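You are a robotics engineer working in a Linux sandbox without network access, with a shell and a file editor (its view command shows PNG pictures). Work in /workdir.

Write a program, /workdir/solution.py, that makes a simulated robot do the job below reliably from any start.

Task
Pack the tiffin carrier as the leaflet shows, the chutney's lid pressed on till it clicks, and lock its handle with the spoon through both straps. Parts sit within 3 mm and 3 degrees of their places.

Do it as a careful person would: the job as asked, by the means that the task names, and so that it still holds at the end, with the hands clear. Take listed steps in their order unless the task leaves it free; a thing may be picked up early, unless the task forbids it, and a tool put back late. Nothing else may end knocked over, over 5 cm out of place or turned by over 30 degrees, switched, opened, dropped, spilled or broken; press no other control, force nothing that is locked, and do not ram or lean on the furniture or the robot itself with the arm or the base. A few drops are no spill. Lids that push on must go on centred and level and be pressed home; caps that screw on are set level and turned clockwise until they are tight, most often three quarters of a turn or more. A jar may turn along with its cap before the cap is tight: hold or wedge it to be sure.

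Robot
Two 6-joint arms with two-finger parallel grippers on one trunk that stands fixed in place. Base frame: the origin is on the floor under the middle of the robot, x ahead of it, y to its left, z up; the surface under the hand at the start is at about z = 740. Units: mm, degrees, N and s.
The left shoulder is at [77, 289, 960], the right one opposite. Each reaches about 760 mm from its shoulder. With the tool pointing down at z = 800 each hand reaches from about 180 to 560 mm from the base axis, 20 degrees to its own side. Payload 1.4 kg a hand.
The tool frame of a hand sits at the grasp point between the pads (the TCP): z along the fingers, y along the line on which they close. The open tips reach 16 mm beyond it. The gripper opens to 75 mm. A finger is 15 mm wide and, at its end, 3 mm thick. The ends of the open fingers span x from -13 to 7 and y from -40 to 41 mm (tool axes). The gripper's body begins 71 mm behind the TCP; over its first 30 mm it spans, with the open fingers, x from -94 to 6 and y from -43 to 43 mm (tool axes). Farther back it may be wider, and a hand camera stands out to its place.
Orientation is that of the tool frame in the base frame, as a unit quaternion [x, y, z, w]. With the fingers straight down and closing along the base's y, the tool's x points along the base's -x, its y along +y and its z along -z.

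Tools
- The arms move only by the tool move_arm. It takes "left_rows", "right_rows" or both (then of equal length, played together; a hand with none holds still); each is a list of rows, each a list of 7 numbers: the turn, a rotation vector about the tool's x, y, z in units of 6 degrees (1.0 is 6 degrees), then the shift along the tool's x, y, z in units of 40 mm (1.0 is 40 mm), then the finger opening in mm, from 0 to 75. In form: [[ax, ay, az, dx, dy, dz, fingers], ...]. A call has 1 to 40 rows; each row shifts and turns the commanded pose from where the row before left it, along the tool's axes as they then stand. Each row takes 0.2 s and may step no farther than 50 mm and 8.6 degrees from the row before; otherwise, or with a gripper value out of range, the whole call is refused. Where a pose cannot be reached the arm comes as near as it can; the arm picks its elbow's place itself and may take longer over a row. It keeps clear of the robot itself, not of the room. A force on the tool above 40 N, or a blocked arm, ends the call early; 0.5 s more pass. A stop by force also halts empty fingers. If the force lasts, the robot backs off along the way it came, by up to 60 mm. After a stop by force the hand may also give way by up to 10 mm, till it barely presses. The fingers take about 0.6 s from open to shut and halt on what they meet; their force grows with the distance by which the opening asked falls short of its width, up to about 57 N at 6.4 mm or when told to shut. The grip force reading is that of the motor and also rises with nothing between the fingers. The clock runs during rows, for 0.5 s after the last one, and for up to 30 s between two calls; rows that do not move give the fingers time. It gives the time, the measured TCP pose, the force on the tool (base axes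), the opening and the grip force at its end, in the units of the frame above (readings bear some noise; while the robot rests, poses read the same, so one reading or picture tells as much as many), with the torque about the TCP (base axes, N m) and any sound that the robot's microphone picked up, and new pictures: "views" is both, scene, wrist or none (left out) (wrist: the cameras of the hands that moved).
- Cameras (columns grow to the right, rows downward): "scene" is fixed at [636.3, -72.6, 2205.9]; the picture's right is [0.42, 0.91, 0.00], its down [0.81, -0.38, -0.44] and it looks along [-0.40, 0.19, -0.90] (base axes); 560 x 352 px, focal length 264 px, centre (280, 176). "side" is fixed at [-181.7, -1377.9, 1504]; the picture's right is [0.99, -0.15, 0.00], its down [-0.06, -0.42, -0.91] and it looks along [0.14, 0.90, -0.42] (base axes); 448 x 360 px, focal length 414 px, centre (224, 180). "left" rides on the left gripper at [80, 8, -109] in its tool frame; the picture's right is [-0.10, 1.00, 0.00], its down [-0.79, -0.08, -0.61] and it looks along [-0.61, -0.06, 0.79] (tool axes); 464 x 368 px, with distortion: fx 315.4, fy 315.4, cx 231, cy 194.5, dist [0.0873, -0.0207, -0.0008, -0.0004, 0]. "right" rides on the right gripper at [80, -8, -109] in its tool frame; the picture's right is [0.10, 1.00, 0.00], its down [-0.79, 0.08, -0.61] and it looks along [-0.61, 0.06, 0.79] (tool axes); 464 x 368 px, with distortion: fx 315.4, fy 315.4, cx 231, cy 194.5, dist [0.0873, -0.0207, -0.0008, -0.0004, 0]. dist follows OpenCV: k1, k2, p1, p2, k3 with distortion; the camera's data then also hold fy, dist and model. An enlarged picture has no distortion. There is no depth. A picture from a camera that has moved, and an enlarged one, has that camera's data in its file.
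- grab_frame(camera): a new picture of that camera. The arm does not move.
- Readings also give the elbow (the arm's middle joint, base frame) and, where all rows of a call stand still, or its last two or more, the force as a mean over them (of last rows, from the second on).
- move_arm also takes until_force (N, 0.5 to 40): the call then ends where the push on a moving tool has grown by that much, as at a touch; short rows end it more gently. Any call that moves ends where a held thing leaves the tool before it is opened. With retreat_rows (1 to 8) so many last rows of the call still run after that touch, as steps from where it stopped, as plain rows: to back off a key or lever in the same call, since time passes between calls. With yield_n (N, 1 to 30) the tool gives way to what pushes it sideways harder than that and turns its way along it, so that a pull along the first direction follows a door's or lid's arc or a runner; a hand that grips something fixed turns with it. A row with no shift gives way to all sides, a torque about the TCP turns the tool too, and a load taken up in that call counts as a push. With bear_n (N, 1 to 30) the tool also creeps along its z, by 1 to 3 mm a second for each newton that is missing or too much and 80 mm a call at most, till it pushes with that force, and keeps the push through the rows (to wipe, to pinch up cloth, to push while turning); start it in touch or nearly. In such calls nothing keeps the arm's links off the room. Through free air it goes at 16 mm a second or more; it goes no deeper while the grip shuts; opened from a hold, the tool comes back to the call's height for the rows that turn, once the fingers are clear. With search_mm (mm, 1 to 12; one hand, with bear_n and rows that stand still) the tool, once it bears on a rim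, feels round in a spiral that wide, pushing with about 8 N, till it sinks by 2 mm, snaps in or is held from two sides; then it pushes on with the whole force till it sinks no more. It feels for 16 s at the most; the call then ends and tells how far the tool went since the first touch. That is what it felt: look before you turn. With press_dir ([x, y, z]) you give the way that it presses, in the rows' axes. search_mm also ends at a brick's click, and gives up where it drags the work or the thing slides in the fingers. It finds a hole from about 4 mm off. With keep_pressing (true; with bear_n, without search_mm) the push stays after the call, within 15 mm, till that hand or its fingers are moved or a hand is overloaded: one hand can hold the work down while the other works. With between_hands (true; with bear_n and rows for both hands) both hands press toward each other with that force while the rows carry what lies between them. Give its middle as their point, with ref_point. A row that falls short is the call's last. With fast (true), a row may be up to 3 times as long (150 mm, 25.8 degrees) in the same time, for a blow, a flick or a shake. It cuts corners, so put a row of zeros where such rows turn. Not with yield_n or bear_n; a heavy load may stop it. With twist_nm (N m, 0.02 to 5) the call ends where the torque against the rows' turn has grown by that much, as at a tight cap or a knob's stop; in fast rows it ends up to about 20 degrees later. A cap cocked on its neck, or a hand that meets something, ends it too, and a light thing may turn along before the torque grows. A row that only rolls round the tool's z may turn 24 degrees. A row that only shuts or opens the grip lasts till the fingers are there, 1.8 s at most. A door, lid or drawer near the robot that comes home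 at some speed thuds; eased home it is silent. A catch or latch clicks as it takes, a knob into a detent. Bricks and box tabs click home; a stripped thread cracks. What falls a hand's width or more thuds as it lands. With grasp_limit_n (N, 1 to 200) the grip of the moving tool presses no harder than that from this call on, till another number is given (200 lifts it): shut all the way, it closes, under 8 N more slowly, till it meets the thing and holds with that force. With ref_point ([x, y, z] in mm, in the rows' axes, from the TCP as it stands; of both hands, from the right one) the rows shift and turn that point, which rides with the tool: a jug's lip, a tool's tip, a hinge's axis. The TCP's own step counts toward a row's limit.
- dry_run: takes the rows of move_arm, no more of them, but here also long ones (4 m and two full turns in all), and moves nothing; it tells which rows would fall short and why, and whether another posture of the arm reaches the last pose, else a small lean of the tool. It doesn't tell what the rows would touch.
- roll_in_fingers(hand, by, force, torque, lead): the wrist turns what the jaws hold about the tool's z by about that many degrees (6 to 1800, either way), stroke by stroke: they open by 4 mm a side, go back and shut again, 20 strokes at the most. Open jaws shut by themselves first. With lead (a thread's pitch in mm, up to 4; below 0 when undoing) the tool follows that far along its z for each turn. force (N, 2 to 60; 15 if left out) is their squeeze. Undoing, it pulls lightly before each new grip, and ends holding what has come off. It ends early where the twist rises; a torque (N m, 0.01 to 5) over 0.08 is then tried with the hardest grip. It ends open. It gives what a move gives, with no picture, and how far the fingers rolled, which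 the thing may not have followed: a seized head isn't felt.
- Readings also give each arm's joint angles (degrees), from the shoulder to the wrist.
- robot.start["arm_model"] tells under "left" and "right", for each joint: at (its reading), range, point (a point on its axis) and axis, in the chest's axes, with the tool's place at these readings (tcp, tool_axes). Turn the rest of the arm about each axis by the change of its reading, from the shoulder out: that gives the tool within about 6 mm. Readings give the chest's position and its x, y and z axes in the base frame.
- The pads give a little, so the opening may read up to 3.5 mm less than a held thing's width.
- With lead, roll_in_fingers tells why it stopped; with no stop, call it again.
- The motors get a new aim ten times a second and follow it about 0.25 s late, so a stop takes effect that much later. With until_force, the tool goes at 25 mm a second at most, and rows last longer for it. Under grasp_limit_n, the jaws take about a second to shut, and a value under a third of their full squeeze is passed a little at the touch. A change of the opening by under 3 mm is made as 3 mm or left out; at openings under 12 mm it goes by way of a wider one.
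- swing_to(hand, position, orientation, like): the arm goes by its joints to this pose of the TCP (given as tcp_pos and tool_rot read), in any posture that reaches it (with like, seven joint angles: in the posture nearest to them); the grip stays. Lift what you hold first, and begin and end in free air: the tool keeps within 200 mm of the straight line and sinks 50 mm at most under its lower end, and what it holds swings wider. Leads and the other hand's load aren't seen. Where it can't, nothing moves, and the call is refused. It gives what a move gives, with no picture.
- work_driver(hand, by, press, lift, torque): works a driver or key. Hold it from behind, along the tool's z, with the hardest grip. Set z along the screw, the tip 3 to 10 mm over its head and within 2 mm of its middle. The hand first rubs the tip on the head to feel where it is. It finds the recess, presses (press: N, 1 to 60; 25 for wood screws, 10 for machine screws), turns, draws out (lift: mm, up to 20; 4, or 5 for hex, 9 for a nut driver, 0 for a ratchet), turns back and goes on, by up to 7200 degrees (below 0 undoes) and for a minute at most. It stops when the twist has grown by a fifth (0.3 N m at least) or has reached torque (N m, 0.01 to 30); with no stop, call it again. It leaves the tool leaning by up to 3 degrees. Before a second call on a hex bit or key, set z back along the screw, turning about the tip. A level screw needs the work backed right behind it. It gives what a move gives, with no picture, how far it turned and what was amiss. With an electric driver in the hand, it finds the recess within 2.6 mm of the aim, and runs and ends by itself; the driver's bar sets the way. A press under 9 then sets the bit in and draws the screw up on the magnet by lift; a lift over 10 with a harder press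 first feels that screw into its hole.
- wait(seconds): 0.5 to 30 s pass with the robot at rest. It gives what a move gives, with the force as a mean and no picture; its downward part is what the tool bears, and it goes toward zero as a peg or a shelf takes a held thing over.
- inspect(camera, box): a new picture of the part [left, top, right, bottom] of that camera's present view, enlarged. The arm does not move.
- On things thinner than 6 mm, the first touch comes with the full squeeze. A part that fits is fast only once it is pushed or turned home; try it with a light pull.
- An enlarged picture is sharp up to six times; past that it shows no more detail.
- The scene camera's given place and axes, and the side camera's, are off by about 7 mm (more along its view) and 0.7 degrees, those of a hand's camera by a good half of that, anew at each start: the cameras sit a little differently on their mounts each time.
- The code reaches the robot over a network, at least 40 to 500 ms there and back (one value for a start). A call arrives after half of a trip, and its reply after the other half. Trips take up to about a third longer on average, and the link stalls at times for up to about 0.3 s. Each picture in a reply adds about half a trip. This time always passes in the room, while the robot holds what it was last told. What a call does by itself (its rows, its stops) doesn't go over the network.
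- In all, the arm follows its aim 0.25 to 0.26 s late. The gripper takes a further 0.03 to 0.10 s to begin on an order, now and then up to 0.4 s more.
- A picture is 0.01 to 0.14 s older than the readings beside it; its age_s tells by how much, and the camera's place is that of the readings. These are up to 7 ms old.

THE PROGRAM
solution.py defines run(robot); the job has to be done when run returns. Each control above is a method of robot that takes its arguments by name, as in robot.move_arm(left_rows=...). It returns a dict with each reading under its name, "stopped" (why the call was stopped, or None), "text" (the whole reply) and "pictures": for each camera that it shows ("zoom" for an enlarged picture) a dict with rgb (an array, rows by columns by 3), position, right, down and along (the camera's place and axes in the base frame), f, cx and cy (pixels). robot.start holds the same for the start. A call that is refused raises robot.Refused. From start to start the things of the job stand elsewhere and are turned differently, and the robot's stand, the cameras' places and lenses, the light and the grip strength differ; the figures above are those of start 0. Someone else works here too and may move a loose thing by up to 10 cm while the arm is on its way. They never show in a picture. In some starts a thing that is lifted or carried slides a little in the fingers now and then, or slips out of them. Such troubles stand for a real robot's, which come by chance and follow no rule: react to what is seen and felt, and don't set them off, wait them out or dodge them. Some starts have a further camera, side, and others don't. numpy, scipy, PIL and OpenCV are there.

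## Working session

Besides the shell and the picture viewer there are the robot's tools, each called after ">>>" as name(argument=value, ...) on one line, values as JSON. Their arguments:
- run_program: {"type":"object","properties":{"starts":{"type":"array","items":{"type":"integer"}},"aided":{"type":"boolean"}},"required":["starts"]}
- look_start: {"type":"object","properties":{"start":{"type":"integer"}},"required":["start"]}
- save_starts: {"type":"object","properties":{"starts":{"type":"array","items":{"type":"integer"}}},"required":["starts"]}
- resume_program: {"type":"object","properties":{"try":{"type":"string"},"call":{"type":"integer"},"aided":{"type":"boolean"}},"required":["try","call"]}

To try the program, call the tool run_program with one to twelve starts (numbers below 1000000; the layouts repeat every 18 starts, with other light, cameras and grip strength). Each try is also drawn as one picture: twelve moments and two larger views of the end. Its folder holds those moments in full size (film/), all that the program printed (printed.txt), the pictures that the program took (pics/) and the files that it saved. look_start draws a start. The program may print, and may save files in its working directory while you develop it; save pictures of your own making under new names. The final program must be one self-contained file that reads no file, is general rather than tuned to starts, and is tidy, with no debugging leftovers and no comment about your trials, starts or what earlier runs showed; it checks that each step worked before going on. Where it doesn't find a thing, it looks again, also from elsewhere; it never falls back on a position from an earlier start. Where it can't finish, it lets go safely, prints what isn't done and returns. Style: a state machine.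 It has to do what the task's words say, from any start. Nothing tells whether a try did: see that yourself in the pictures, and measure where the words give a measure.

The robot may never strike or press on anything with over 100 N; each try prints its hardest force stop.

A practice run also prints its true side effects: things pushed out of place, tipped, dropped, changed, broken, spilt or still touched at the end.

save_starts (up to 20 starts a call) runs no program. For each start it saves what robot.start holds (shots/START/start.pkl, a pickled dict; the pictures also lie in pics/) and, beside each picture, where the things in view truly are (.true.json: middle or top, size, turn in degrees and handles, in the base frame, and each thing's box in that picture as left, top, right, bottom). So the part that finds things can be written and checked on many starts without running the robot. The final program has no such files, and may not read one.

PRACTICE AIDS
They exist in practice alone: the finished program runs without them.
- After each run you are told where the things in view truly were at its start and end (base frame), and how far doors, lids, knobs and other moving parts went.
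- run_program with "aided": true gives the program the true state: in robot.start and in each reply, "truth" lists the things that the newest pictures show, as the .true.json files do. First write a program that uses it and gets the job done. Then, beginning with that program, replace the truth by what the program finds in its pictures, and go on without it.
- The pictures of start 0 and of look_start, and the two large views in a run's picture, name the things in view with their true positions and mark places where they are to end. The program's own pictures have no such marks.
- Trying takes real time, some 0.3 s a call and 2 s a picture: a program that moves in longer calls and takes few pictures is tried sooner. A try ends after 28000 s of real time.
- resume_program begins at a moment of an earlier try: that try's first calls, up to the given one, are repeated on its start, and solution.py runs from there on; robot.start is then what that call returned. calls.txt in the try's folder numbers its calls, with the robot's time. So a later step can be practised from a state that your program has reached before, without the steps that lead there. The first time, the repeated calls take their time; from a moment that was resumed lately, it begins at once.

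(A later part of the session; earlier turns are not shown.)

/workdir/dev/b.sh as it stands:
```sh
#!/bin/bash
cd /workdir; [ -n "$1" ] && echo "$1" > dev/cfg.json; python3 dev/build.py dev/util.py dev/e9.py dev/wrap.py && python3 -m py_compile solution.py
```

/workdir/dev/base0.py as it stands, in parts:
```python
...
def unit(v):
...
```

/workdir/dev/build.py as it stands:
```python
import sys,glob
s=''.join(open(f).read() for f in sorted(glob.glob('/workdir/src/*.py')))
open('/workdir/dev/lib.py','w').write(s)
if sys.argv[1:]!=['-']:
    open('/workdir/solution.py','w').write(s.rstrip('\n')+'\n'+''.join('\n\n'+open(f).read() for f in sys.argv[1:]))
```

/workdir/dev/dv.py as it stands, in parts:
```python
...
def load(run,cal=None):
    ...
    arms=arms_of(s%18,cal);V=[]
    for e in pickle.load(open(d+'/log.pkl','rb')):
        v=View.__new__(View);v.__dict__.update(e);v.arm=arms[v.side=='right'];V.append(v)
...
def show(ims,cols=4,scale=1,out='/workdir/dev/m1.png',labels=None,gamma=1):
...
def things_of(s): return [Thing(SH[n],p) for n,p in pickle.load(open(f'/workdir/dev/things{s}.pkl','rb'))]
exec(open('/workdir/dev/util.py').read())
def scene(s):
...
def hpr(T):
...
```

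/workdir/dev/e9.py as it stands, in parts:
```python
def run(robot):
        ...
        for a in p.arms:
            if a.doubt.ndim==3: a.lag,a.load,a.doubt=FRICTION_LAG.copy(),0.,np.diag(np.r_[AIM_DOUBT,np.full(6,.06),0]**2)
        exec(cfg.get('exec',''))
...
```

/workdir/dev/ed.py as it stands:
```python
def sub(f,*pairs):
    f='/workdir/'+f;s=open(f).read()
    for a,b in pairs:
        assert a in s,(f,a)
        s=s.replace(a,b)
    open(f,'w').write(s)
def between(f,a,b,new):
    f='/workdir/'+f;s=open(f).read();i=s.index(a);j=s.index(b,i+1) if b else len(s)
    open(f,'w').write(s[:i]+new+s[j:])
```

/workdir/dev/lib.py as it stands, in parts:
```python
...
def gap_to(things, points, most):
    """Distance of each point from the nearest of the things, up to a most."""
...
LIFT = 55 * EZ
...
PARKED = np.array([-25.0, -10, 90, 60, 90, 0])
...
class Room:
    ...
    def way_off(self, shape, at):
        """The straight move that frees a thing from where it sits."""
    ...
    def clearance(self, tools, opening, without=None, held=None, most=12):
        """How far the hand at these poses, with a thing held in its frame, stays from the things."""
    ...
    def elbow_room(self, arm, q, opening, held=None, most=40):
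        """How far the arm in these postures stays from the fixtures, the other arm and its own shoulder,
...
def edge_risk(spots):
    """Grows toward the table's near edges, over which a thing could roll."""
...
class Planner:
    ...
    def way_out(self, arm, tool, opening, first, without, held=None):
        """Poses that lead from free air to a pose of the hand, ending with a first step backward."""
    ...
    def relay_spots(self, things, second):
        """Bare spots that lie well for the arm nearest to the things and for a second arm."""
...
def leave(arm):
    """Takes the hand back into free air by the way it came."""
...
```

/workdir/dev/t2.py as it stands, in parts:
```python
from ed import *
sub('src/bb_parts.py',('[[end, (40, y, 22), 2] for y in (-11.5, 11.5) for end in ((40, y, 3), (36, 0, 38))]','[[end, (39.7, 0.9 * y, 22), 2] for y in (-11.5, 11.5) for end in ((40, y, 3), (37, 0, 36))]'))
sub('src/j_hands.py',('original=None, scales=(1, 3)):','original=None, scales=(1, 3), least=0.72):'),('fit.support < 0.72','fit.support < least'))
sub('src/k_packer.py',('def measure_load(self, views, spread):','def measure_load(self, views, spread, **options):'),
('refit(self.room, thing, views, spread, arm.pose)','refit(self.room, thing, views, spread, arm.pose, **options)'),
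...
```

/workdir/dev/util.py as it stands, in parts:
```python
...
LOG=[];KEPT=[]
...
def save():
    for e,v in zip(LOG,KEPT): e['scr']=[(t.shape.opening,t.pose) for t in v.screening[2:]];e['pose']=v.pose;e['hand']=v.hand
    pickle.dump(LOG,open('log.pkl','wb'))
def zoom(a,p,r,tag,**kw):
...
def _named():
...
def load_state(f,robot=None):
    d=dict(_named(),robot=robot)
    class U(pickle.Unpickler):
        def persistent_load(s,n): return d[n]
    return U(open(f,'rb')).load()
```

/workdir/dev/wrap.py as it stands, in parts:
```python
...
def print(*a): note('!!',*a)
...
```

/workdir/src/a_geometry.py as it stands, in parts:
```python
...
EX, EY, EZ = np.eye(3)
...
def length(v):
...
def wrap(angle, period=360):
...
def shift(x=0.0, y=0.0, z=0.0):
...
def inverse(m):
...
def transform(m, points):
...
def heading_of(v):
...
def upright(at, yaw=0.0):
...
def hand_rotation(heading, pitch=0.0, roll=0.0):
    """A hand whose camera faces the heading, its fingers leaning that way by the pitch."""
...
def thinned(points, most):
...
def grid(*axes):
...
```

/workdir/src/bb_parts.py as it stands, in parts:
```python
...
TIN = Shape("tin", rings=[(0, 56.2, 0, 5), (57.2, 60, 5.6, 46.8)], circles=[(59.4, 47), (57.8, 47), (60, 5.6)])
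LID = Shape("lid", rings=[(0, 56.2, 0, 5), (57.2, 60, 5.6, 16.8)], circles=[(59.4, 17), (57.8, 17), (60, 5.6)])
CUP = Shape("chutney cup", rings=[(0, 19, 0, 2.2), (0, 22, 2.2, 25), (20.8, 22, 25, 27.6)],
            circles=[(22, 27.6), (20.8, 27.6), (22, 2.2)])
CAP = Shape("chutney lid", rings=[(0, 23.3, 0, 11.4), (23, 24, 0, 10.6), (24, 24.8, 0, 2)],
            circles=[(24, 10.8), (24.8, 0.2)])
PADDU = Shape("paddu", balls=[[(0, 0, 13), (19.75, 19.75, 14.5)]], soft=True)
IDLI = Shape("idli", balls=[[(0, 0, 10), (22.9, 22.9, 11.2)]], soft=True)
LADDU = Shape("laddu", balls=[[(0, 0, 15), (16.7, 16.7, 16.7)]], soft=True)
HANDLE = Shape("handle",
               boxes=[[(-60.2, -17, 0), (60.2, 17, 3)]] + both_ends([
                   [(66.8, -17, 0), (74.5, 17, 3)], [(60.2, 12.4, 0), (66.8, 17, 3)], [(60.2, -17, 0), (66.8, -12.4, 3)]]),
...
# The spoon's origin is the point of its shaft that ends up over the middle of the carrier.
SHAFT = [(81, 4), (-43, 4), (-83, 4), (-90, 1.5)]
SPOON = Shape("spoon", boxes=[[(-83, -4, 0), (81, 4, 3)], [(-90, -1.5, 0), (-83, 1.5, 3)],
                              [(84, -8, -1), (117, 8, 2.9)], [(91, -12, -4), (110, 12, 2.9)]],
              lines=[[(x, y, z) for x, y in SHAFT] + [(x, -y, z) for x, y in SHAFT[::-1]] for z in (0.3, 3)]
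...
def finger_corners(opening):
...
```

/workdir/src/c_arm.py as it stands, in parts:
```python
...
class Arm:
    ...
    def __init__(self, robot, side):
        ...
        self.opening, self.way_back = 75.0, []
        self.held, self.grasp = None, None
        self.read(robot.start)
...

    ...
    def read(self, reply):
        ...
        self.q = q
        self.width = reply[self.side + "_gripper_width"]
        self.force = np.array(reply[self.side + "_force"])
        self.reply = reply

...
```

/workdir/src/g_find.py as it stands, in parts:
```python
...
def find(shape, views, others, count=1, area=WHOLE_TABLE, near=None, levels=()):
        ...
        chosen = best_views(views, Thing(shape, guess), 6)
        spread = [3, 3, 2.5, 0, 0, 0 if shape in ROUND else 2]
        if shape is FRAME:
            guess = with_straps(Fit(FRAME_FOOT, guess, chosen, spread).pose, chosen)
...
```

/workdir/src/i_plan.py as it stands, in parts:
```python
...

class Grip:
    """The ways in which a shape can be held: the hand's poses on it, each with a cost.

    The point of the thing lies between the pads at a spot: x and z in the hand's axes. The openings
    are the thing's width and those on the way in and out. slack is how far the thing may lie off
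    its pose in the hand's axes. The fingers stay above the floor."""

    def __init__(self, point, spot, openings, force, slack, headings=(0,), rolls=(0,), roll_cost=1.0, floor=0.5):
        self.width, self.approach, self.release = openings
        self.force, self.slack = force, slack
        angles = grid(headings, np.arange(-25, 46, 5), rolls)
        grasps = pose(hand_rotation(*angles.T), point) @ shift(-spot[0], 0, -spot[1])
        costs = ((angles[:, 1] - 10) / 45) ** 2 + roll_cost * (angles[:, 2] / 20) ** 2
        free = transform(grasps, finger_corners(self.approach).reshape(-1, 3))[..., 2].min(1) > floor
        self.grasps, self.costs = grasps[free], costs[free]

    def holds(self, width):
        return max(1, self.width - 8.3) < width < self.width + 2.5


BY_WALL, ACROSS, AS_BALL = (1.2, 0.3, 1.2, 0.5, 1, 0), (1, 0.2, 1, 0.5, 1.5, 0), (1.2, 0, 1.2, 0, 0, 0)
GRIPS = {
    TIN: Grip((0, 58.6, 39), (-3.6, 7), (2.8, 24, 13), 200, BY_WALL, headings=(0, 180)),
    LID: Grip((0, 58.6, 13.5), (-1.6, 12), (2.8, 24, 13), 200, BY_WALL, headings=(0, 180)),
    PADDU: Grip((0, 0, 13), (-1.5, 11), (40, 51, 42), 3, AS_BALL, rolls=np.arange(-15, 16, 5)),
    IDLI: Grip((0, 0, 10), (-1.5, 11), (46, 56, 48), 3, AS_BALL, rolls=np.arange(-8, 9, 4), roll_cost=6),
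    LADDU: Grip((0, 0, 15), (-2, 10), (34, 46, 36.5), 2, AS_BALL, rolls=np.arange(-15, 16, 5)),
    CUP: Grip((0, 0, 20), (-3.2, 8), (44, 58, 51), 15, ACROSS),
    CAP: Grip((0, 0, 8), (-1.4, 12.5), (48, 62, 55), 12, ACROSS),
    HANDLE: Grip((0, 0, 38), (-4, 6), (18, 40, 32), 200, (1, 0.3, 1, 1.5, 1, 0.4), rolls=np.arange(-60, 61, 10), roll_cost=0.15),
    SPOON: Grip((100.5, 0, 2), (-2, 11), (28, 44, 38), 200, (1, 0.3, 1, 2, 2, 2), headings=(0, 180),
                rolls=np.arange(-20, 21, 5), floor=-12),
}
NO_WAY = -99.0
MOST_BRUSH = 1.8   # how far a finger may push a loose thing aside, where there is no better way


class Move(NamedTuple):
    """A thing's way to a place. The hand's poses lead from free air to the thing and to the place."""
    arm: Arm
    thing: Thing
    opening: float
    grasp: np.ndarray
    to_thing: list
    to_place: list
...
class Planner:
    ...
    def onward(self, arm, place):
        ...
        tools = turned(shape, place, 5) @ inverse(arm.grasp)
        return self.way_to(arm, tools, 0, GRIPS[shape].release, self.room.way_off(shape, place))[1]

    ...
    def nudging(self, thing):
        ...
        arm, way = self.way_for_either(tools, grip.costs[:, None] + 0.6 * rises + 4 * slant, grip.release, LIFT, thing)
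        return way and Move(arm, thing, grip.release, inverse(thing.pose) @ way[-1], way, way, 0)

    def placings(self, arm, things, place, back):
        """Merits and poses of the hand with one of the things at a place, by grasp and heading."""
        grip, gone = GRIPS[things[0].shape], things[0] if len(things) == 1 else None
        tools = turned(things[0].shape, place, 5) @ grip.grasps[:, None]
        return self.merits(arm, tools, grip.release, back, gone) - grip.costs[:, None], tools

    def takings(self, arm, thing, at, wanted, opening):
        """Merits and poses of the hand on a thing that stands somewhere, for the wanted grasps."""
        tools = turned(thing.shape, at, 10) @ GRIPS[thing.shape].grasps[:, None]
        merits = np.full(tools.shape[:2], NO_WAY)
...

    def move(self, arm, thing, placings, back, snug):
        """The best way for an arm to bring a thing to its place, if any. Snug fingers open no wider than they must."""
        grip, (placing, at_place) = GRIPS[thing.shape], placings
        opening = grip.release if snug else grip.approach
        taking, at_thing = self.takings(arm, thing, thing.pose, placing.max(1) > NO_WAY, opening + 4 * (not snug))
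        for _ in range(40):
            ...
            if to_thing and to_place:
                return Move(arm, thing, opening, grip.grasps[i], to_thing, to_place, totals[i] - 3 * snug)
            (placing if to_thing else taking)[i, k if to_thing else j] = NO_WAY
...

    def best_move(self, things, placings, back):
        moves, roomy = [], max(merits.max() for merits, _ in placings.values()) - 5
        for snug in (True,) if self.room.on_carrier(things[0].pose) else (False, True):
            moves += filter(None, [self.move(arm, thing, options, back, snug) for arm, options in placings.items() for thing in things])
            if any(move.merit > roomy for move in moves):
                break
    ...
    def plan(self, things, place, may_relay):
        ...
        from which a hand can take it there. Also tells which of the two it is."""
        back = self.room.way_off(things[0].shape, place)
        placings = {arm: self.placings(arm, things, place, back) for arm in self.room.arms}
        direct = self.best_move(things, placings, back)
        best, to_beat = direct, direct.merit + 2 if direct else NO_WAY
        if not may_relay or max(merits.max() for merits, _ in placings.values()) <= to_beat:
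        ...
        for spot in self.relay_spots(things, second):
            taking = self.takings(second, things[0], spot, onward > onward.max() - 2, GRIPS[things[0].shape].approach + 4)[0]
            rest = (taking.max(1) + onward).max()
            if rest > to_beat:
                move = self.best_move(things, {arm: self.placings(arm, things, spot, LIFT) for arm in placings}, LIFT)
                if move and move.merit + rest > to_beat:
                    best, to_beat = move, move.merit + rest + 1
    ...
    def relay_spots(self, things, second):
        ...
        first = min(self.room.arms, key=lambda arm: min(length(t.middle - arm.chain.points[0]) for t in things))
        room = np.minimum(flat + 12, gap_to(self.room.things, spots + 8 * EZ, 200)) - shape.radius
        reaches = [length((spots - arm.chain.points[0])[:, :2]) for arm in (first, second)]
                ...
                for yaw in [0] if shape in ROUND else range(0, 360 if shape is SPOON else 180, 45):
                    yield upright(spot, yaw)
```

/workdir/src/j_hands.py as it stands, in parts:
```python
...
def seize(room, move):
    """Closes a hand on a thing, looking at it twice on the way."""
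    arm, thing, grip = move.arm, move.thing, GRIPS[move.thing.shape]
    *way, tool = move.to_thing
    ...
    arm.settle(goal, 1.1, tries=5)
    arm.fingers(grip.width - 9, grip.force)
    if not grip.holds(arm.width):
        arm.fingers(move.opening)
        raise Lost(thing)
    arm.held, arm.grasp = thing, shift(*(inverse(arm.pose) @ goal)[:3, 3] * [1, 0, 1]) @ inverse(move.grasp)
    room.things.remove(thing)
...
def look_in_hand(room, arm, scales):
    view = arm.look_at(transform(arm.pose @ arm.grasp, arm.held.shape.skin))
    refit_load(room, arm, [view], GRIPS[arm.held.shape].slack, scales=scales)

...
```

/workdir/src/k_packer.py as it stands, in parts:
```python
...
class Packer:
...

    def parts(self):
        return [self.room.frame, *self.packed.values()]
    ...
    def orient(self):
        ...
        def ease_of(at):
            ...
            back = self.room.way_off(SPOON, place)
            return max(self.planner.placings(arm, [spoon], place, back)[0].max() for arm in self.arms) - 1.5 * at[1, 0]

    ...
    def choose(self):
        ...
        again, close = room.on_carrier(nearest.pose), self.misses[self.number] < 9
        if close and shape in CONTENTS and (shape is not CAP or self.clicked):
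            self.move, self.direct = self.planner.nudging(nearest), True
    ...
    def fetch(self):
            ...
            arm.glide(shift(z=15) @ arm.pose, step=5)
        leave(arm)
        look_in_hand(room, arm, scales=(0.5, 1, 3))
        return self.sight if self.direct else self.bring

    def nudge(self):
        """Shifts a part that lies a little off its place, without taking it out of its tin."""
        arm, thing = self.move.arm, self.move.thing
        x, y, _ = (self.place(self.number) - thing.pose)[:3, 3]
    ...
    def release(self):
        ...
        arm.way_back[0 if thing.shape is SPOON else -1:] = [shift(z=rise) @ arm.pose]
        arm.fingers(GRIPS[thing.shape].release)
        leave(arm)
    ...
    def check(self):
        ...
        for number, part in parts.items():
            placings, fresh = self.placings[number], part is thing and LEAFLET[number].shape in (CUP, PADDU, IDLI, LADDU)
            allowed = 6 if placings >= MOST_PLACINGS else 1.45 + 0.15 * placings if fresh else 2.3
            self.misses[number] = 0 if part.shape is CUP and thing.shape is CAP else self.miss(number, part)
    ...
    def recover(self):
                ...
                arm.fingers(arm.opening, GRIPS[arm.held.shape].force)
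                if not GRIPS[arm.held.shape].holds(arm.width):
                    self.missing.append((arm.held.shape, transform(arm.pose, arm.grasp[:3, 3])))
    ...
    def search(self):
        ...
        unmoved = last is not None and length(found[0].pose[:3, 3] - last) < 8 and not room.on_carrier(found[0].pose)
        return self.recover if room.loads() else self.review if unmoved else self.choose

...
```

```bash
cd /workdir && cp -r src dev/src041 && cat > /tmp/p2.py <<'EOF'
import sys; sys.path.insert(0,'/workdir/dev')
from ed import *
between('src/i_plan.py','class Grip:','NO_WAY = ','''class Grip:
    """The ways in which a shape can be held: the hand's poses on it, each with a cost.

    The point of the thing lies between the pads at one of some spots, the best first: x and z in the
    hand's axes. The openings are those on the way in, for holding and on the way out. slack is how far
    the thing may lie off its pose in the hand's axes. The fingers stay above the floor."""

    def __init__(self, point, spots, width, openings, slack, force=200, headings=(0,), rolls=(0,), roll_cost=1.0, floor=0.5):
        self.approach, self.hold, self.release = openings
        self.width, self.force, self.slack = width, force, slack
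        *angles, rank = grid(headings, np.arange(-25, 46, 5), rolls, range(len(spots))).T
        x, z = np.transpose(spots)[:, rank.astype(int)]
        grasps = pose(hand_rotation(*angles), point) @ pose(at=-np.c_[x, 0 * x, z])
        costs = ((angles[1] - 10) / 45) ** 2 + roll_cost * (angles[2] / 20) ** 2 + rank
        free = transform(grasps, finger_corners(self.approach).reshape(-1, 3))[..., 2].min(1) > floor
        self.grasps, self.costs = grasps[free], costs[free]

    def holds(self, arm):
        return max(1, self.width - 8.3) < arm.width < self.width + 2.5 and arm.squeeze > 1.2


BY_WALL, ACROSS, AS_BALL = (1.2, 0.3, 1.2, 0.5, 1, 0), (1, 0.2, 1, 0.5, 1.5, 0), (1.2, 0, 1.2, 0, 0, 0)
# Food is held at the opening at which it is squeezed with about 4 N.
GRIPS = {
    TIN: Grip((0, 58.6, 39), [(-3.6, 7)], 2.8, (24, 0, 13), BY_WALL, headings=(0, 180)),
    LID: Grip((0, 58.6, 13.5), [(-1.6, 12)], 2.8, (24, 0, 13), BY_WALL, headings=(0, 180)),
    PADDU: Grip((0, 0, 13), [(-1.5, 11)], 40, (51, 34.3, 42), AS_BALL, rolls=np.arange(-15, 16, 5)),
    IDLI: Grip((0, 0, 10), [(-1.5, 11)], 46, (56, 42, 48), AS_BALL, rolls=np.arange(-8, 9, 4), roll_cost=6),
    LADDU: Grip((0, 0, 15), [(-2, 10)], 34, (46, 31.5, 36.5), AS_BALL, rolls=np.arange(-15, 16, 5)),
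    CUP: Grip((0, 0, 20), [(-3.2, 8)], 44, (58, 35, 51), ACROSS, force=15),
    CAP: Grip((0, 0, 8), [(-1.4, 12.5)], 48, (62, 39, 55), ACROSS, force=12),
    HANDLE: Grip((0, 0, 38), [(-4, 6)], 18, (40, 9, 32), (1, 0.3, 1, 1.5, 1, 0.4), rolls=np.arange(-60, 61, 10), roll_cost=0.15),
    SPOON: Grip((100.5, 0, 2), [(-2.5, 9), (-2, 11)], 28, (44, 19, 38), (1, 0.3, 1, 2, 2, 2),
                headings=(0, 180), rolls=(-8, -4, 0, 4, 8), roll_cost=4, floor=-12),
}
# A spoon that lies too far off to be taken by its bowl is first brought nearer by its shaft.
RELAY_GRIPS = {**GRIPS, SPOON: Grip((28, 0, 1.5), [(-2, 10)], 8, (22, 0, 18), (1, 0.3, 1, 6, 2, 1), force=15,
                                    headings=(0, 180), rolls=np.arange(-40, 41, 4), roll_cost=0.5, floor=-13)}
''')
sub('src/i_plan.py',
('''    thing: Thing
    opening: float
''','''    thing: Thing
    grip: Grip
    opening: float
'''),
('GRIPS[shape].release, self.room.way_off','arm.grip.release, self.room.way_off'),
('Move(arm, thing, grip.release, inverse','Move(arm, thing, grip, grip.release, inverse'),
('''    def placings(self, arm, things, place, back):''','''    def placings(self, arm, things, grip, place, back):'''),
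('''        grip, gone = GRIPS[things[0].shape], things[0] if len(things) == 1 else None
''','''        gone = things[0] if len(things) == 1 else None
'''),
('def takings(self, arm, thing, at, wanted','def takings(self, arm, thing, grip, at, wanted'),
('at, 10) @ GRIPS[thing.shape].grasps','at, 10) @ grip.grasps'),
('def move(self, arm, thing, placings,','def move(self, arm, thing, grip, placings,'),
('''        grip, (placing, at_place) = GRIPS[thing.shape], placings
        opening = grip.release if snug else grip.approach
''','''        (placing, at_place), opening = placings, grip.release if snug else grip.approach
'''),
('self.takings(arm, thing, thing.pose','self.takings(arm, thing, grip, thing.pose'),
('Move(arm, thing, opening,','Move(arm, thing, grip, opening,'),
('def best_move(self, things, placings','def best_move(self, things, grip, placings'),
('''            moves += filter(None, [self.move(arm, thing, options, back, snug) for arm, options in placings.items() for thing in things])
''','''            moves += filter(None, [self.move(arm, thing, grip, placings[arm], back, snug) for arm in placings for thing in things])
'''),
('''        back = self.room.way_off(things[0].shape, place)
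        placings = {arm: self.placings(arm, things, place, back) for arm in self.room.arms}
        direct = self.best_move(things, placings, back)
''','''        shape = things[0].shape
        grip, relay_grip, back = GRIPS[shape], RELAY_GRIPS[shape], self.room.way_off(shape, place)
        placings = {arm: self.placings(arm, things, grip, place, back) for arm in self.room.arms}
        direct = self.best_move(things, grip, placings, back)
'''),
('things[0], spot, onward > onward.max() - 2, GRIPS[things[0].shape].approach + 4)','things[0], grip, spot, onward > onward.max() - 2, grip.approach + 4)'),
('''                move = self.best_move(things, {arm: self.placings(arm, things, spot, LIFT) for arm in placings}, LIFT)
''','''                at_spot = {arm: self.placings(arm, things, relay_grip, spot, LIFT) for arm in placings}
                move = self.best_move(things, relay_grip, at_spot, LIFT)
'''),
('yield upright(spot, yaw)','yield upright(spot + BOWL_DEPTH * EZ * (shape is SPOON), yaw)'))
sub('src/bb_parts.py',('SHAFT = [(81, 4), (-43, 4), (-83, 4), (-90, 1.5)]\n','SHAFT, BOWL_DEPTH = [(81, 4), (-43, 4), (-83, 4), (-90, 1.5)], 4\n'),('(91, -12, -4)','(91, -12, -BOWL_DEPTH)'))
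sub('src/c_arm.py',('self.held, self.grasp = None, None','self.held, self.grip, self.grasp = None, None, None'),
('''        self.width = reply[self.side + "_gripper_width"]
        self.force = np.array(reply[self.side + "_force"])
''','''        self.width, self.squeeze = reply[self.side + "_gripper_width"], reply[self.side + "_finger_force"]
'''))
sub('src/j_hands.py',('move.thing, GRIPS[move.thing.shape]','move.thing, move.grip'),('grip.width - 9','grip.hold'),('grip.holds(arm.width)','grip.holds(arm)'),
('''    arm.held, arm.grasp = thing, shift(''','''    arm.held, arm.grip = thing, grip
    arm.grasp = shift('''),('GRIPS[arm.held.shape].slack','arm.grip.slack'))
sub('src/k_packer.py',('[spoon], place, back','[spoon], GRIPS[SPOON], place, back'),('GRIPS[shape].release','arm.grip.release'),('GRIPS[thing.shape].release','arm.grip.release'),
('GRIPS[arm.held.shape].holds(arm.width)','arm.grip.holds(arm)'),('GRIPS[arm.held.shape]','arm.grip'),
('''            placings, fresh = self.placings[number], part is thing and LEAFLET[number].shape in (CUP, PADDU, IDLI, LADDU)
''','''            placings, fresh = self.placings[number], part is thing and self.slides(part.shape)
'''),
('if close and shape in CONTENTS and (shape is not CAP or self.clicked):','if close and self.slides(shape):'),
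('''    def parts(self):''','''    def slides(self, shape):
        """Whether nothing guides a part into its place. The lid, once pressed on, moves with its cup."""
        return shape in CONTENTS and (shape is not CAP or self.clicked)

    def parts(self):'''))
sub('src/g_find.py',('''        spread = [3, 3, 2.5, 0, 0, 0 if shape in ROUND else 2]
''','''        tilt = 0.8 * (shape is SPOON)
        spread = [3, 3, 2.5, tilt, tilt, 0 if shape in ROUND else 2]
'''))
sub('dev/wrap.py',("a.force","np.array(a.reply[a.side+'_force'])"))
sub('dev/util.py',("    pickle.dump(LOG,open('log.pkl','wb'))","    for i in range(0,len(LOG),60): pickle.dump(LOG[i:i+60],open('log%02d.pkl'%(i//60),'wb'))"))
sub('dev/dv.py',("for e in pickle.load(open(d+'/log.pkl','rb')):","for e in sum((pickle.load(open(f,'rb')) for f in sorted(glob.glob(d+'/log*.pkl'))),[]):"))
sub('dev/util.py',("    d=dict(_named(),robot=robot)\n","    d=dict(_named(),robot=robot)\n    class M:\n        def __new__(c,*a): return Move(*a) if len(a)==8 else Move(*a[:2],None,*a[2:])\n    d['Move']=M\n"))
EOF
python3 /tmp/p2.py; grep -n "\.force\b\|GRIPS" src/*.py | cut -c1-140; python3 dev/build.py -; cd dev; cat > t37.py <<'EOF'
from dv import *
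for r,c in(('041_start21',1149),('041_start29',1000),('041_start22',1125)):
    f=min(glob.glob(f'/workdir/runs/{r}/state*choose*'),key=lambda f:abs(int(os.path.basename(f)[5:9])-c));p,_=load_state(f)
    for a in p.arms: a.q=PARKED.copy()
    p.number=16;sp=[t for t in p.room.things if t.shape is SPOON];t0=time.time()
    m,d=p.planner.plan(sp,p.target(),True)
    print(r,d,m and (m.arm.side,hpr(m.to_thing[-1]),hpr(m.to_place[-1]),m.to_place[-1][:3,3],m.merit),time.time()-t0)
    if m and not d:
        sp[0].pose=m.to_place[-1]@inverse(m.grasp);m,d=p.planner.plan(sp,p.target(),True)
        print('   ',sp[0].pose[:3,3],heading_of(sp[0].pose[:3,0]),d,m and (m.arm.side,hpr(m.to_thing[-1]),hpr(m.to_place[-1]),m.to_thing[-1][:3,3],m.merit))
EOF
export OMP_NUM_THREADS=1 OPENBLAS_NUM_THREADS=1; python3 t37.py
```

```text
src/i_plan.py:14:        self.width, self.force, self.slack = width, force, slack
src/i_plan.py:28:GRIPS = {
src/i_plan.py:41:RELAY_GRIPS = {**GRIPS, SPOON: Grip((28, 0, 1.5), [(-2, 10)], 8, (22, 0, 18), (1, 0.3, 1, 6, 2, 1), force=15,
src/i_plan.py:136:        grip, rises = GRIPS[thing.shape], np.array([1, 3.5])[:, None, None]
src/i_plan.py:186:        grip, relay_grip, back = GRIPS[shape], RELAY_GRIPS[shape], self.room.way_off(shape, place)
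src/j_hands.py:69:    arm.fingers(grip.hold, grip.force)
src/k_packer.py:160:            return max(self.planner.placings(arm, [spoon], GRIPS[SPOON], place, back)[0].max() for arm in self.arms) - 1
src/k_packer.py:414:                arm.fingers(arm.opening, arm.grip.force)
041_start21 True None 0.23590588569641113
041_start29 True None 0.24333834648132324
041_start22 True ('right', [83, 20, -4], [86, 20, -4], array([455.6 , -36.14, 898.26]), np.float64(-0.4512453012166809)) 0.08501195907592773
```

```bash
cd /workdir/dev; cat > t38.py <<'EOF'
from dv import *
ims=[]
for r,c in(('041_start21',1149),('041_start29',1000)):
    f=min(glob.glob(f'/workdir/runs/{r}/state*choose*'),key=lambda f:abs(int(os.path.basename(f)[5:9])-c));p,_=load_state(f)
    im=np.zeros((450,680,3),np.uint8);P=lambda s:(int((740-s[1])/2),int((950-s[0])/2))
    for s,r in zip(*p.room.bare): cv2.circle(im,P(s),4,(int(min(255,2.2*r)),80*int(r>0),60),-1)
    for t in p.room.things:
        for s in t.skin: cv2.circle(im,P(s),1,(255,255,255),-1)
    for a in p.arms: cv2.circle(im,P(a.chain.points[0]),6,(0,255,0),-1)
    ims.append(im);print(p.room.bare[1].max(),SPOON.radius)
show(ims,2)
EOF
python3 t38.py
```

```text
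155.32224567009067 117.27318534089538
165.60495161679196 117.27318534089538
```

View /workdir/dev/m1.png

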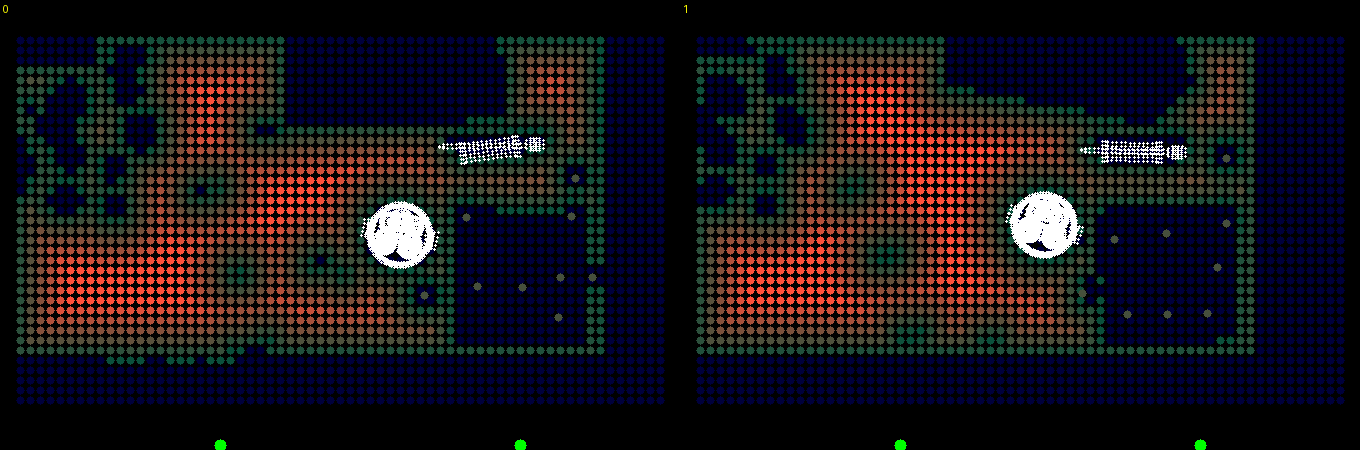

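```bash
cd /workdir && cat > /tmp/p3.py <<'EOF'
import sys; sys.path.insert(0,'/workdir/dev')
from ed import *
between('src/i_plan.py','        room = np.minimum(flat + 12',None,'''        free = np.minimum(flat + 12, gap_to(self.room.things, spots + 8 * EZ, 200))
        room = free - (shape.radius if shape in ROUND else 30)
        reaches = [length((spots - arm.chain.points[0])[:, :2]) for arm in (first, second)]
        costs = np.abs(reaches[0] - 400) ** 2 + 1.5 * np.abs(reaches[1] - 360) ** 2 - 200 * np.minimum(room, 60)
        costs[(room < 18) | (edge_risk(spots) > 2)] = np.inf
        for _ in range(10):
            if np.isfinite(costs.min()):
                spot = spots[costs.argmin()]
                costs[length(spots - spot) < 55] = np.inf
                for yaw in [0] if shape in ROUND else range(0, 360 if shape is SPOON else 180, 30):
                    at = upright(spot + BOWL_DEPTH * EZ * (shape is SPOON), yaw)
                    footprint = transform(at, thinned(shape.skin, 60))[:, None, :2]
                    if (free - length(footprint - spots[:, :2])).max(1).min() > 16:
                        yield at


''')
EOF
python3 /tmp/p3.py; python3 dev/build.py -; cd dev; export OMP_NUM_THREADS=1 OPENBLAS_NUM_THREADS=1; python3 t37.py
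```

```text
041_start21 True None 1.291085958480835
041_start29 True None 0.9763004779815674
041_start22 True ('right', [83, 20, -4], [86, 20, -4], array([455.6 , -36.14, 898.26]), np.float64(-0.4512453012166809)) 0.0871894359588623
```

```bash
cd /workdir/dev; export OMP_NUM_THREADS=1 OPENBLAS_NUM_THREADS=1; cat > t39.py <<'EOF'
from dv import *
for r,c in(('041_start21',1149),('041_start29',1000)):
    f=min(glob.glob(f'/workdir/runs/{r}/state*choose*'),key=lambda f:abs(int(os.path.basename(f)[5:9])-c));p,_=load_state(f)
    for a in p.arms: a.q=PARKED.copy()
    p.number=16;sp=[t for t in p.room.things if t.shape is SPOON];P=p.planner;a=p.arms[1];g,rg=GRIPS[SPOON],RELAY_GRIPS[SPOON]
    m,T=P.takings(a,sp[0],rg,sp[0].pose,np.ones(len(rg.costs),bool),26);i=np.argsort(-(m[:,0]-rg.costs))[:3];print(len(rg.costs),[(hpr(T[k,0]),round(m[k,0],1)) for k in i])
    on=P.placings(a,sp,g,p.target(),p.room.way_off(SPOON,p.target()))[0].max(1);print(on.max())
    for s in list(P.relay_spots(sp,a))[:14]:
        print(s[:3,3],round(heading_of(s[:3,0])),'%.1f %.1f'%((P.takings(a,sp[0],g,s,on>on.max()-2,48)[0].max(1)+on).max(),P.placings(a,sp,rg,s,LIFT)[0].max()))
EOF
python3 t39.py
```

```text
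554 [([-89, 0, 24], np.float64(-11.9)), ([91, 0, -24], np.float64(-12.0)), ([-89, -5, 24], np.float64(-13.4))]
-0.10016717752816026
[310. -20. 744.] 60 -99.1 -0.1
[310. -20. 744.] 90 -1.9 -0.1
[310. -20. 744.] 120 -1.8 -0.1
[310. -20. 744.] -120 -1.3 -0.1
[310. -20. 744.] -90 -1.2 -0.1
[310. -20. 744.] -60 -5.0 -0.1
[310.  40. 744.] 60 -99.1 -0.2
[310.  40. 744.] 90 -99.1 -0.2
[310.  40. 744.] 120 -5.0 -0.1
[310.  40. 744.] -120 -1.3 -0.1
[310.  40. 744.] -90 -1.2 -0.1
[310.  40. 744.] -60 -1.4 -0.1
[370. -20. 744.] -150 -1.5 -99.0
[310. -80. 744.] 60 -1.6 -0.1
554 [([-91, 0, 20], np.float64(-7.3)), ([-91, -5, 20], np.float64(-8.2)), ([-91, -10, 20], np.float64(-9.1))]
-0.10481430566071552
[310.   0. 744.] 60 -99.1 -0.1
[310.   0. 744.] 90 -99.1 -0.1
[310.   0. 744.] 120 -2.6 -0.1
[310.   0. 744.] -120 -1.4 -0.1
[370. -20. 744.] 150 -1.5 -0.6
[290.  60. 744.] 60 -99.1 -0.2
[290.  60. 744.] 90 -99.1 -0.2
[290.  60. 744.] -90 -1.2 -0.1
[350.  40. 744.] 30 -99.1 -99.0
[350.  40. 744.] 60 -99.1 -0.6
[350.  40. 744.] 90 -99.1 -0.2
[350.  40. 744.] 120 -2.1 -0.1
[350.  40. 744.] -150 -99.1 -0.1
[350.  40. 744.] -120 -1.2 -0.1
```

```bash
cd /workdir/dev; export OMP_NUM_THREADS=1 OPENBLAS_NUM_THREADS=1; cat > t39.py <<'EOF'
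from dv import *
for r,c in(('041_start21',1149),('041_start29',1000)):
    f=min(glob.glob(f'/workdir/runs/{r}/state*choose*'),key=lambda f:abs(int(os.path.basename(f)[5:9])-c));p,_=load_state(f)
    for a in p.arms: a.q=PARKED.copy()
    p.number=16;sp=[t for t in p.room.things if t.shape is SPOON];P=p.planner;a=p.arms[1];g,rg=GRIPS[SPOON],RELAY_GRIPS[SPOON];R=p.room
    m,T=P.takings(a,sp[0],rg,sp[0].pose,np.ones(len(rg.costs),bool),rg.approach+4)
    for k,t in enumerate(T[:,0]):
        h=hpr(t)
        if h[1]==0 and t[0,2]>.25:
            q=a.joints_for(t);b=65*unit(EZ-2*t[:3,2])
            print(h,'%.1f'%m[k,0],'marg %.1f'%a.chain.margin(q),R.clearance(t[None],rg.approach,sp[0]),R.elbow_room(a,q[None],22),bool(P.way_out(a,t,rg.approach,b,sp[0])))
    s=list(P.relay_spots(sp,a))[3];pl=P.placings(a,sp,rg,s,LIFT);print(P.move(a,sp[0],rg,pl,LIFT,False),(pl[0][:,0]+m[:,0]).max())
EOF
python3 t39.py
```

```text
[-89, 0, 16] -99.0 marg -6.3 [2.28] [35.96] False
[-89, 0, 20] -99.0 marg 2.9 [1.54] [36.35] True
[-89, 0, 24] -11.9 marg 8.5 [0.86] [36.81] True
[-89, 0, 28] -15.9 marg 12.9 [0.23] [37.34] True
[-89, 0, 32] -21.0 marg 16.5 [-0.34] [37.92] True
[-89, 0, 36] -99.0 marg 19.6 [-0.86] [38.55] True
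[-89, 0, 40] -21.0 marg 22.3 [-1.32] [39.24] True
[91, 0, -40] -21.0 marg 21.3 [-1.32] [39.22] True
[91, 0, -36] -99.0 marg 18.6 [-0.86] [38.53] True
[91, 0, -32] -21.0 marg 15.4 [-0.34] [37.89] True
[91, 0, -28] -15.9 marg 11.7 [0.23] [37.31] True
[91, 0, -24] -12.0 marg 7.1 [0.86] [36.79] True
[91, 0, -20] -99.0 marg 1.1 [1.55] [36.33] True
[91, 0, -16] -99.0 marg -99.0 [2.28] [nan] False
None -99.148140376547
[-91, 0, 16] -99.0 marg 1.6 [2.71] [39.95] True
[-91, 0, 20] -7.3 marg 9.0 [1.97] [40.] True
[-91, 0, 24] -9.9 marg 14.1 [1.29] [40.] True
[-91, 0, 28] -13.4 marg 18.2 [0.66] [40.] True
[-91, 0, 32] -17.8 marg 20.1 [0.08] [40.] True
[-91, 0, 36] -22.9 marg 20.3 [-0.44] [40.] True
[-91, 0, 40] -99.0 marg 20.6 [-0.9] [40.] True
[89, 0, -40] -99.0 marg 22.7 [-0.9] [40.] True
[89, 0, -36] -22.9 marg 19.9 [-0.44] [40.] True
[89, 0, -32] -17.8 marg 16.5 [0.08] [40.] True
[89, 0, -28] -13.4 marg 12.5 [0.66] [40.] True
[89, 0, -24] -10.2 marg 7.4 [1.29] [40.] True
[89, 0, -20] -99.0 marg -0.7 [1.97] [39.77] True
[89, 0, -16] -99.0 marg -99.0 [2.71] [nan] False
None -99.14814024750466
```

```bash
cd /workdir && cat > /tmp/p4.py <<'EOF'
import sys; sys.path.insert(0,'/workdir/dev')
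from ed import *
sub('src/bb_parts.py',('SHAFT, BOWL_DEPTH = [(81, 4), (-43, 4), (-83, 4), (-90, 1.5)], 4\n','SHAFT = [(81, 4), (-43, 4), (-83, 4), (-90, 1.5)]\n'),('(91, -12, -BOWL_DEPTH)','(91, -12, -4)'))
sub('src/i_plan.py',('BOWL_DEPTH * EZ','SPOON_RELEASE * EZ'),('[(-2, 10)], 8, (22, 0, 18)','[(-2, 10.5)], 8, (20, 0, 14)'),
('NO_WAY = -99.0\n','SPOON_RELEASE = 8  # height of its shaft over the table at which a spoon is let go\nNO_WAY = -99.0\n'))
sub('src/k_packer.py',('''        leave(arm)
        arm.fingers(75)
        return self.choose

    def thread''','''        leave(arm)
        arm.fingers(75)
        if thing.shape is SPOON and not self.direct:
            self.forget(thing)
        return self.choose

    def thread'''),
('self.review if unmoved else','self.review if unmoved and self.setbacks[self.number] else'))
sub('dev/e9.py',("            if a.doubt.ndim==3:","            a.__dict__.setdefault('grip',None)\n            if a.doubt.ndim==3:"))
EOF
python3 /tmp/p4.py; python3 dev/build.py -; cd dev; export OMP_NUM_THREADS=1 OPENBLAS_NUM_THREADS=1; python3 t37.py; ls ../runs/041_start21/state11[45]*; ./b.sh '{"resume":["041_start21",1149],"setbacks":7}'
```

```text
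041_start21 False ('right', [91, 0, -24], [90, 0, -24], array([305.73, -50.  , 759.09]), np.float64(-7.811196533008623)) 6.0764172077178955
    [310. -20. 748.] -90.00000000000001 True ('right', [90, 10, 0], [79, 10, 0], array([ 310.  , -124.52,  758.43]), np.float64(-0.19892414431659683))
041_start29 False ('right', [-91, 0, 20], [-60, 0, 20], array([339.89,  75.69, 759.37]), np.float64(-5.990411643700436)) 4.598284959793091
    [330. 100. 748.] -59.99999999999999 True ('right', [120, 5, -4], [73, 5, -4], array([381.36,   9.82, 758.73]), np.float64(-0.41905756517080767))
041_start22 True ('right', [83, 20, -4], [86, 20, -4], array([455.6 , -36.14, 898.26]), np.float64(-0.4512453012166809)) 0.08884501457214355
../runs/041_start21/state1140_release.pkl
../runs/041_start21/state1145_check.pkl
../runs/041_start21/state1145_choose.pkl
../runs/041_start21/state1149_choose.pkl
../runs/041_start21/state1151_choose.pkl
../runs/041_start21/state1151_recover.pkl
../runs/041_start21/state1151_search.pkl
../runs/041_start21/state1157_review.pkl
```

```bash
cd /workdir/runs; for d in 039* 041*; do echo $d $(stat -c %y $d/solution.py | cut -c12-16) $(ls -tr --time-style=+%H:%M -l $d/state* | awk 'NR==1||NR==3||NR==60||NR==120{print $6,$7}' | sed 's/0[34]._start[0-9]*.state//; s/_.*//') $(stat -c %y $d/trace.txt | cut -c12-16); done; nproc; free -g | head -2
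```

```text
039_start1 12:51 12:51 0000 12:54 0103 13:06 0497 13:17 0896 13:30
039_start2 12:51 12:51 0000 12:54 0105 13:06 0527 13:18 0876 13:38
039_start5 12:51 12:51 0000 12:54 0103 13:05 0430 13:06
039_start6 12:51 12:51 0000 12:54 0102 13:06 0516 13:18 0955 13:40
041_start21 15:49 15:49 0000 15:53 0103 16:10 0487 16:23 0825 16:43
041_start22 15:49 15:49 0000 15:54 0103 16:10 0455 16:22 0782 16:39
041_start29 15:49 15:49 0000 15:54 0103 16:11 0457 16:25 0813 17:03
2
               total        used        free      shared  buff/cache   available
Mem:               3           0           3           0           0           3
```

>>> resume_program(try="041_start21", call=1149)

```text
start 21: the program ran to its end; ended at 3186 s after 321 calls; force stops 0; side effects: tf spoon is still touched; picture: runs/042_start21/film.png
truly, at the start (base frame, mm): carrier frame middle [479.0, -61.0, 824.0], turned -101.0 degrees; tiffin tin middle [347.0, 101.0, 763.0], turned 86.0 degrees; tiffin tin middle [327.0, 259.0, 763.0], turned 80.0 degrees; tiffin tin middle [497.0, 311.0, 763.0], turned 102.0 degrees; shallow tiffin lid middle [502.0, 133.0, 748.0], turned 83.0 degrees; fried paddu dumpling middle [377.0, -216.0, 757.0], turned -18.0 degrees; fried paddu dumpling middle [376.0, -307.0, 757.0], turned -94.0 degrees; fried paddu dumpling middle [314.0, -379.0, 757.0], turned -13.0 degrees; fried paddu dumpling middle [394.0, -446.0, 753.0], turned 131.0 degrees; small idli middle [361.0, -111.0, 750.0], turned 1.0 degrees; small idli middle [394.0, -382.0, 754.0], turned 98.0 degrees; small idli middle [515.0, -196.0, 754.0], turned 161.0 degrees; boondi laddu middle [593.0, -414.0, 755.0], turned -156.0 degrees; boondi laddu middle [516.0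, -405.0, 759.0], turned 54.0 degrees; chutney cup middle [321.0, -33.0, 754.0], turned -24.0 degrees; carrier handle middle [662.0, 200.0, 763.0], turned -86.0 degrees
truly, at the end (base frame, mm): carrier frame middle [481.0, -61.0, 824.0], turned -101.0 degrees; tiffin tin middle [482.0, -62.0, 767.0], turned 75.0 degrees; tiffin tin middle [481.0, -63.0, 851.0], turned -59.0 degrees; tiffin tin middle [481.0, -63.0, 809.0], turned 61.0 degrees; shallow tiffin lid middle [481.0, -62.0, 878.0], turned 53.0 degrees; fried paddu dumpling middle [500.0, -90.0, 761.0], turned 0.0 degrees; fried paddu dumpling middle [463.0, -34.0, 761.0], turned 61.0 degrees; fried paddu dumpling middle [454.0, -80.0, 761.0], turned -35.0 degrees; fried paddu dumpling middle [508.0, -44.0, 761.0], turned -155.0 degrees; small idli middle [511.0, -67.0, 800.0], turned -89.0 degrees; small idli middle [462.0, -83.0, 800.0], turned -108.0 degrees; small idli middle [472.0, -34.0, 800.0], turned 150.0 degrees; boondi laddu middle [464.0, -34.0, 847.0], turned -41.0 degrees; boondi laddu middle [453.0, -80.0, 847.0], turned 3.0 degrees; chutney cup middle [499.0, -65.0, 846.0], turned -75.0 degrees; carrier handle middle [482.0, -61.0, 910.0], turned -101.0 degrees
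```

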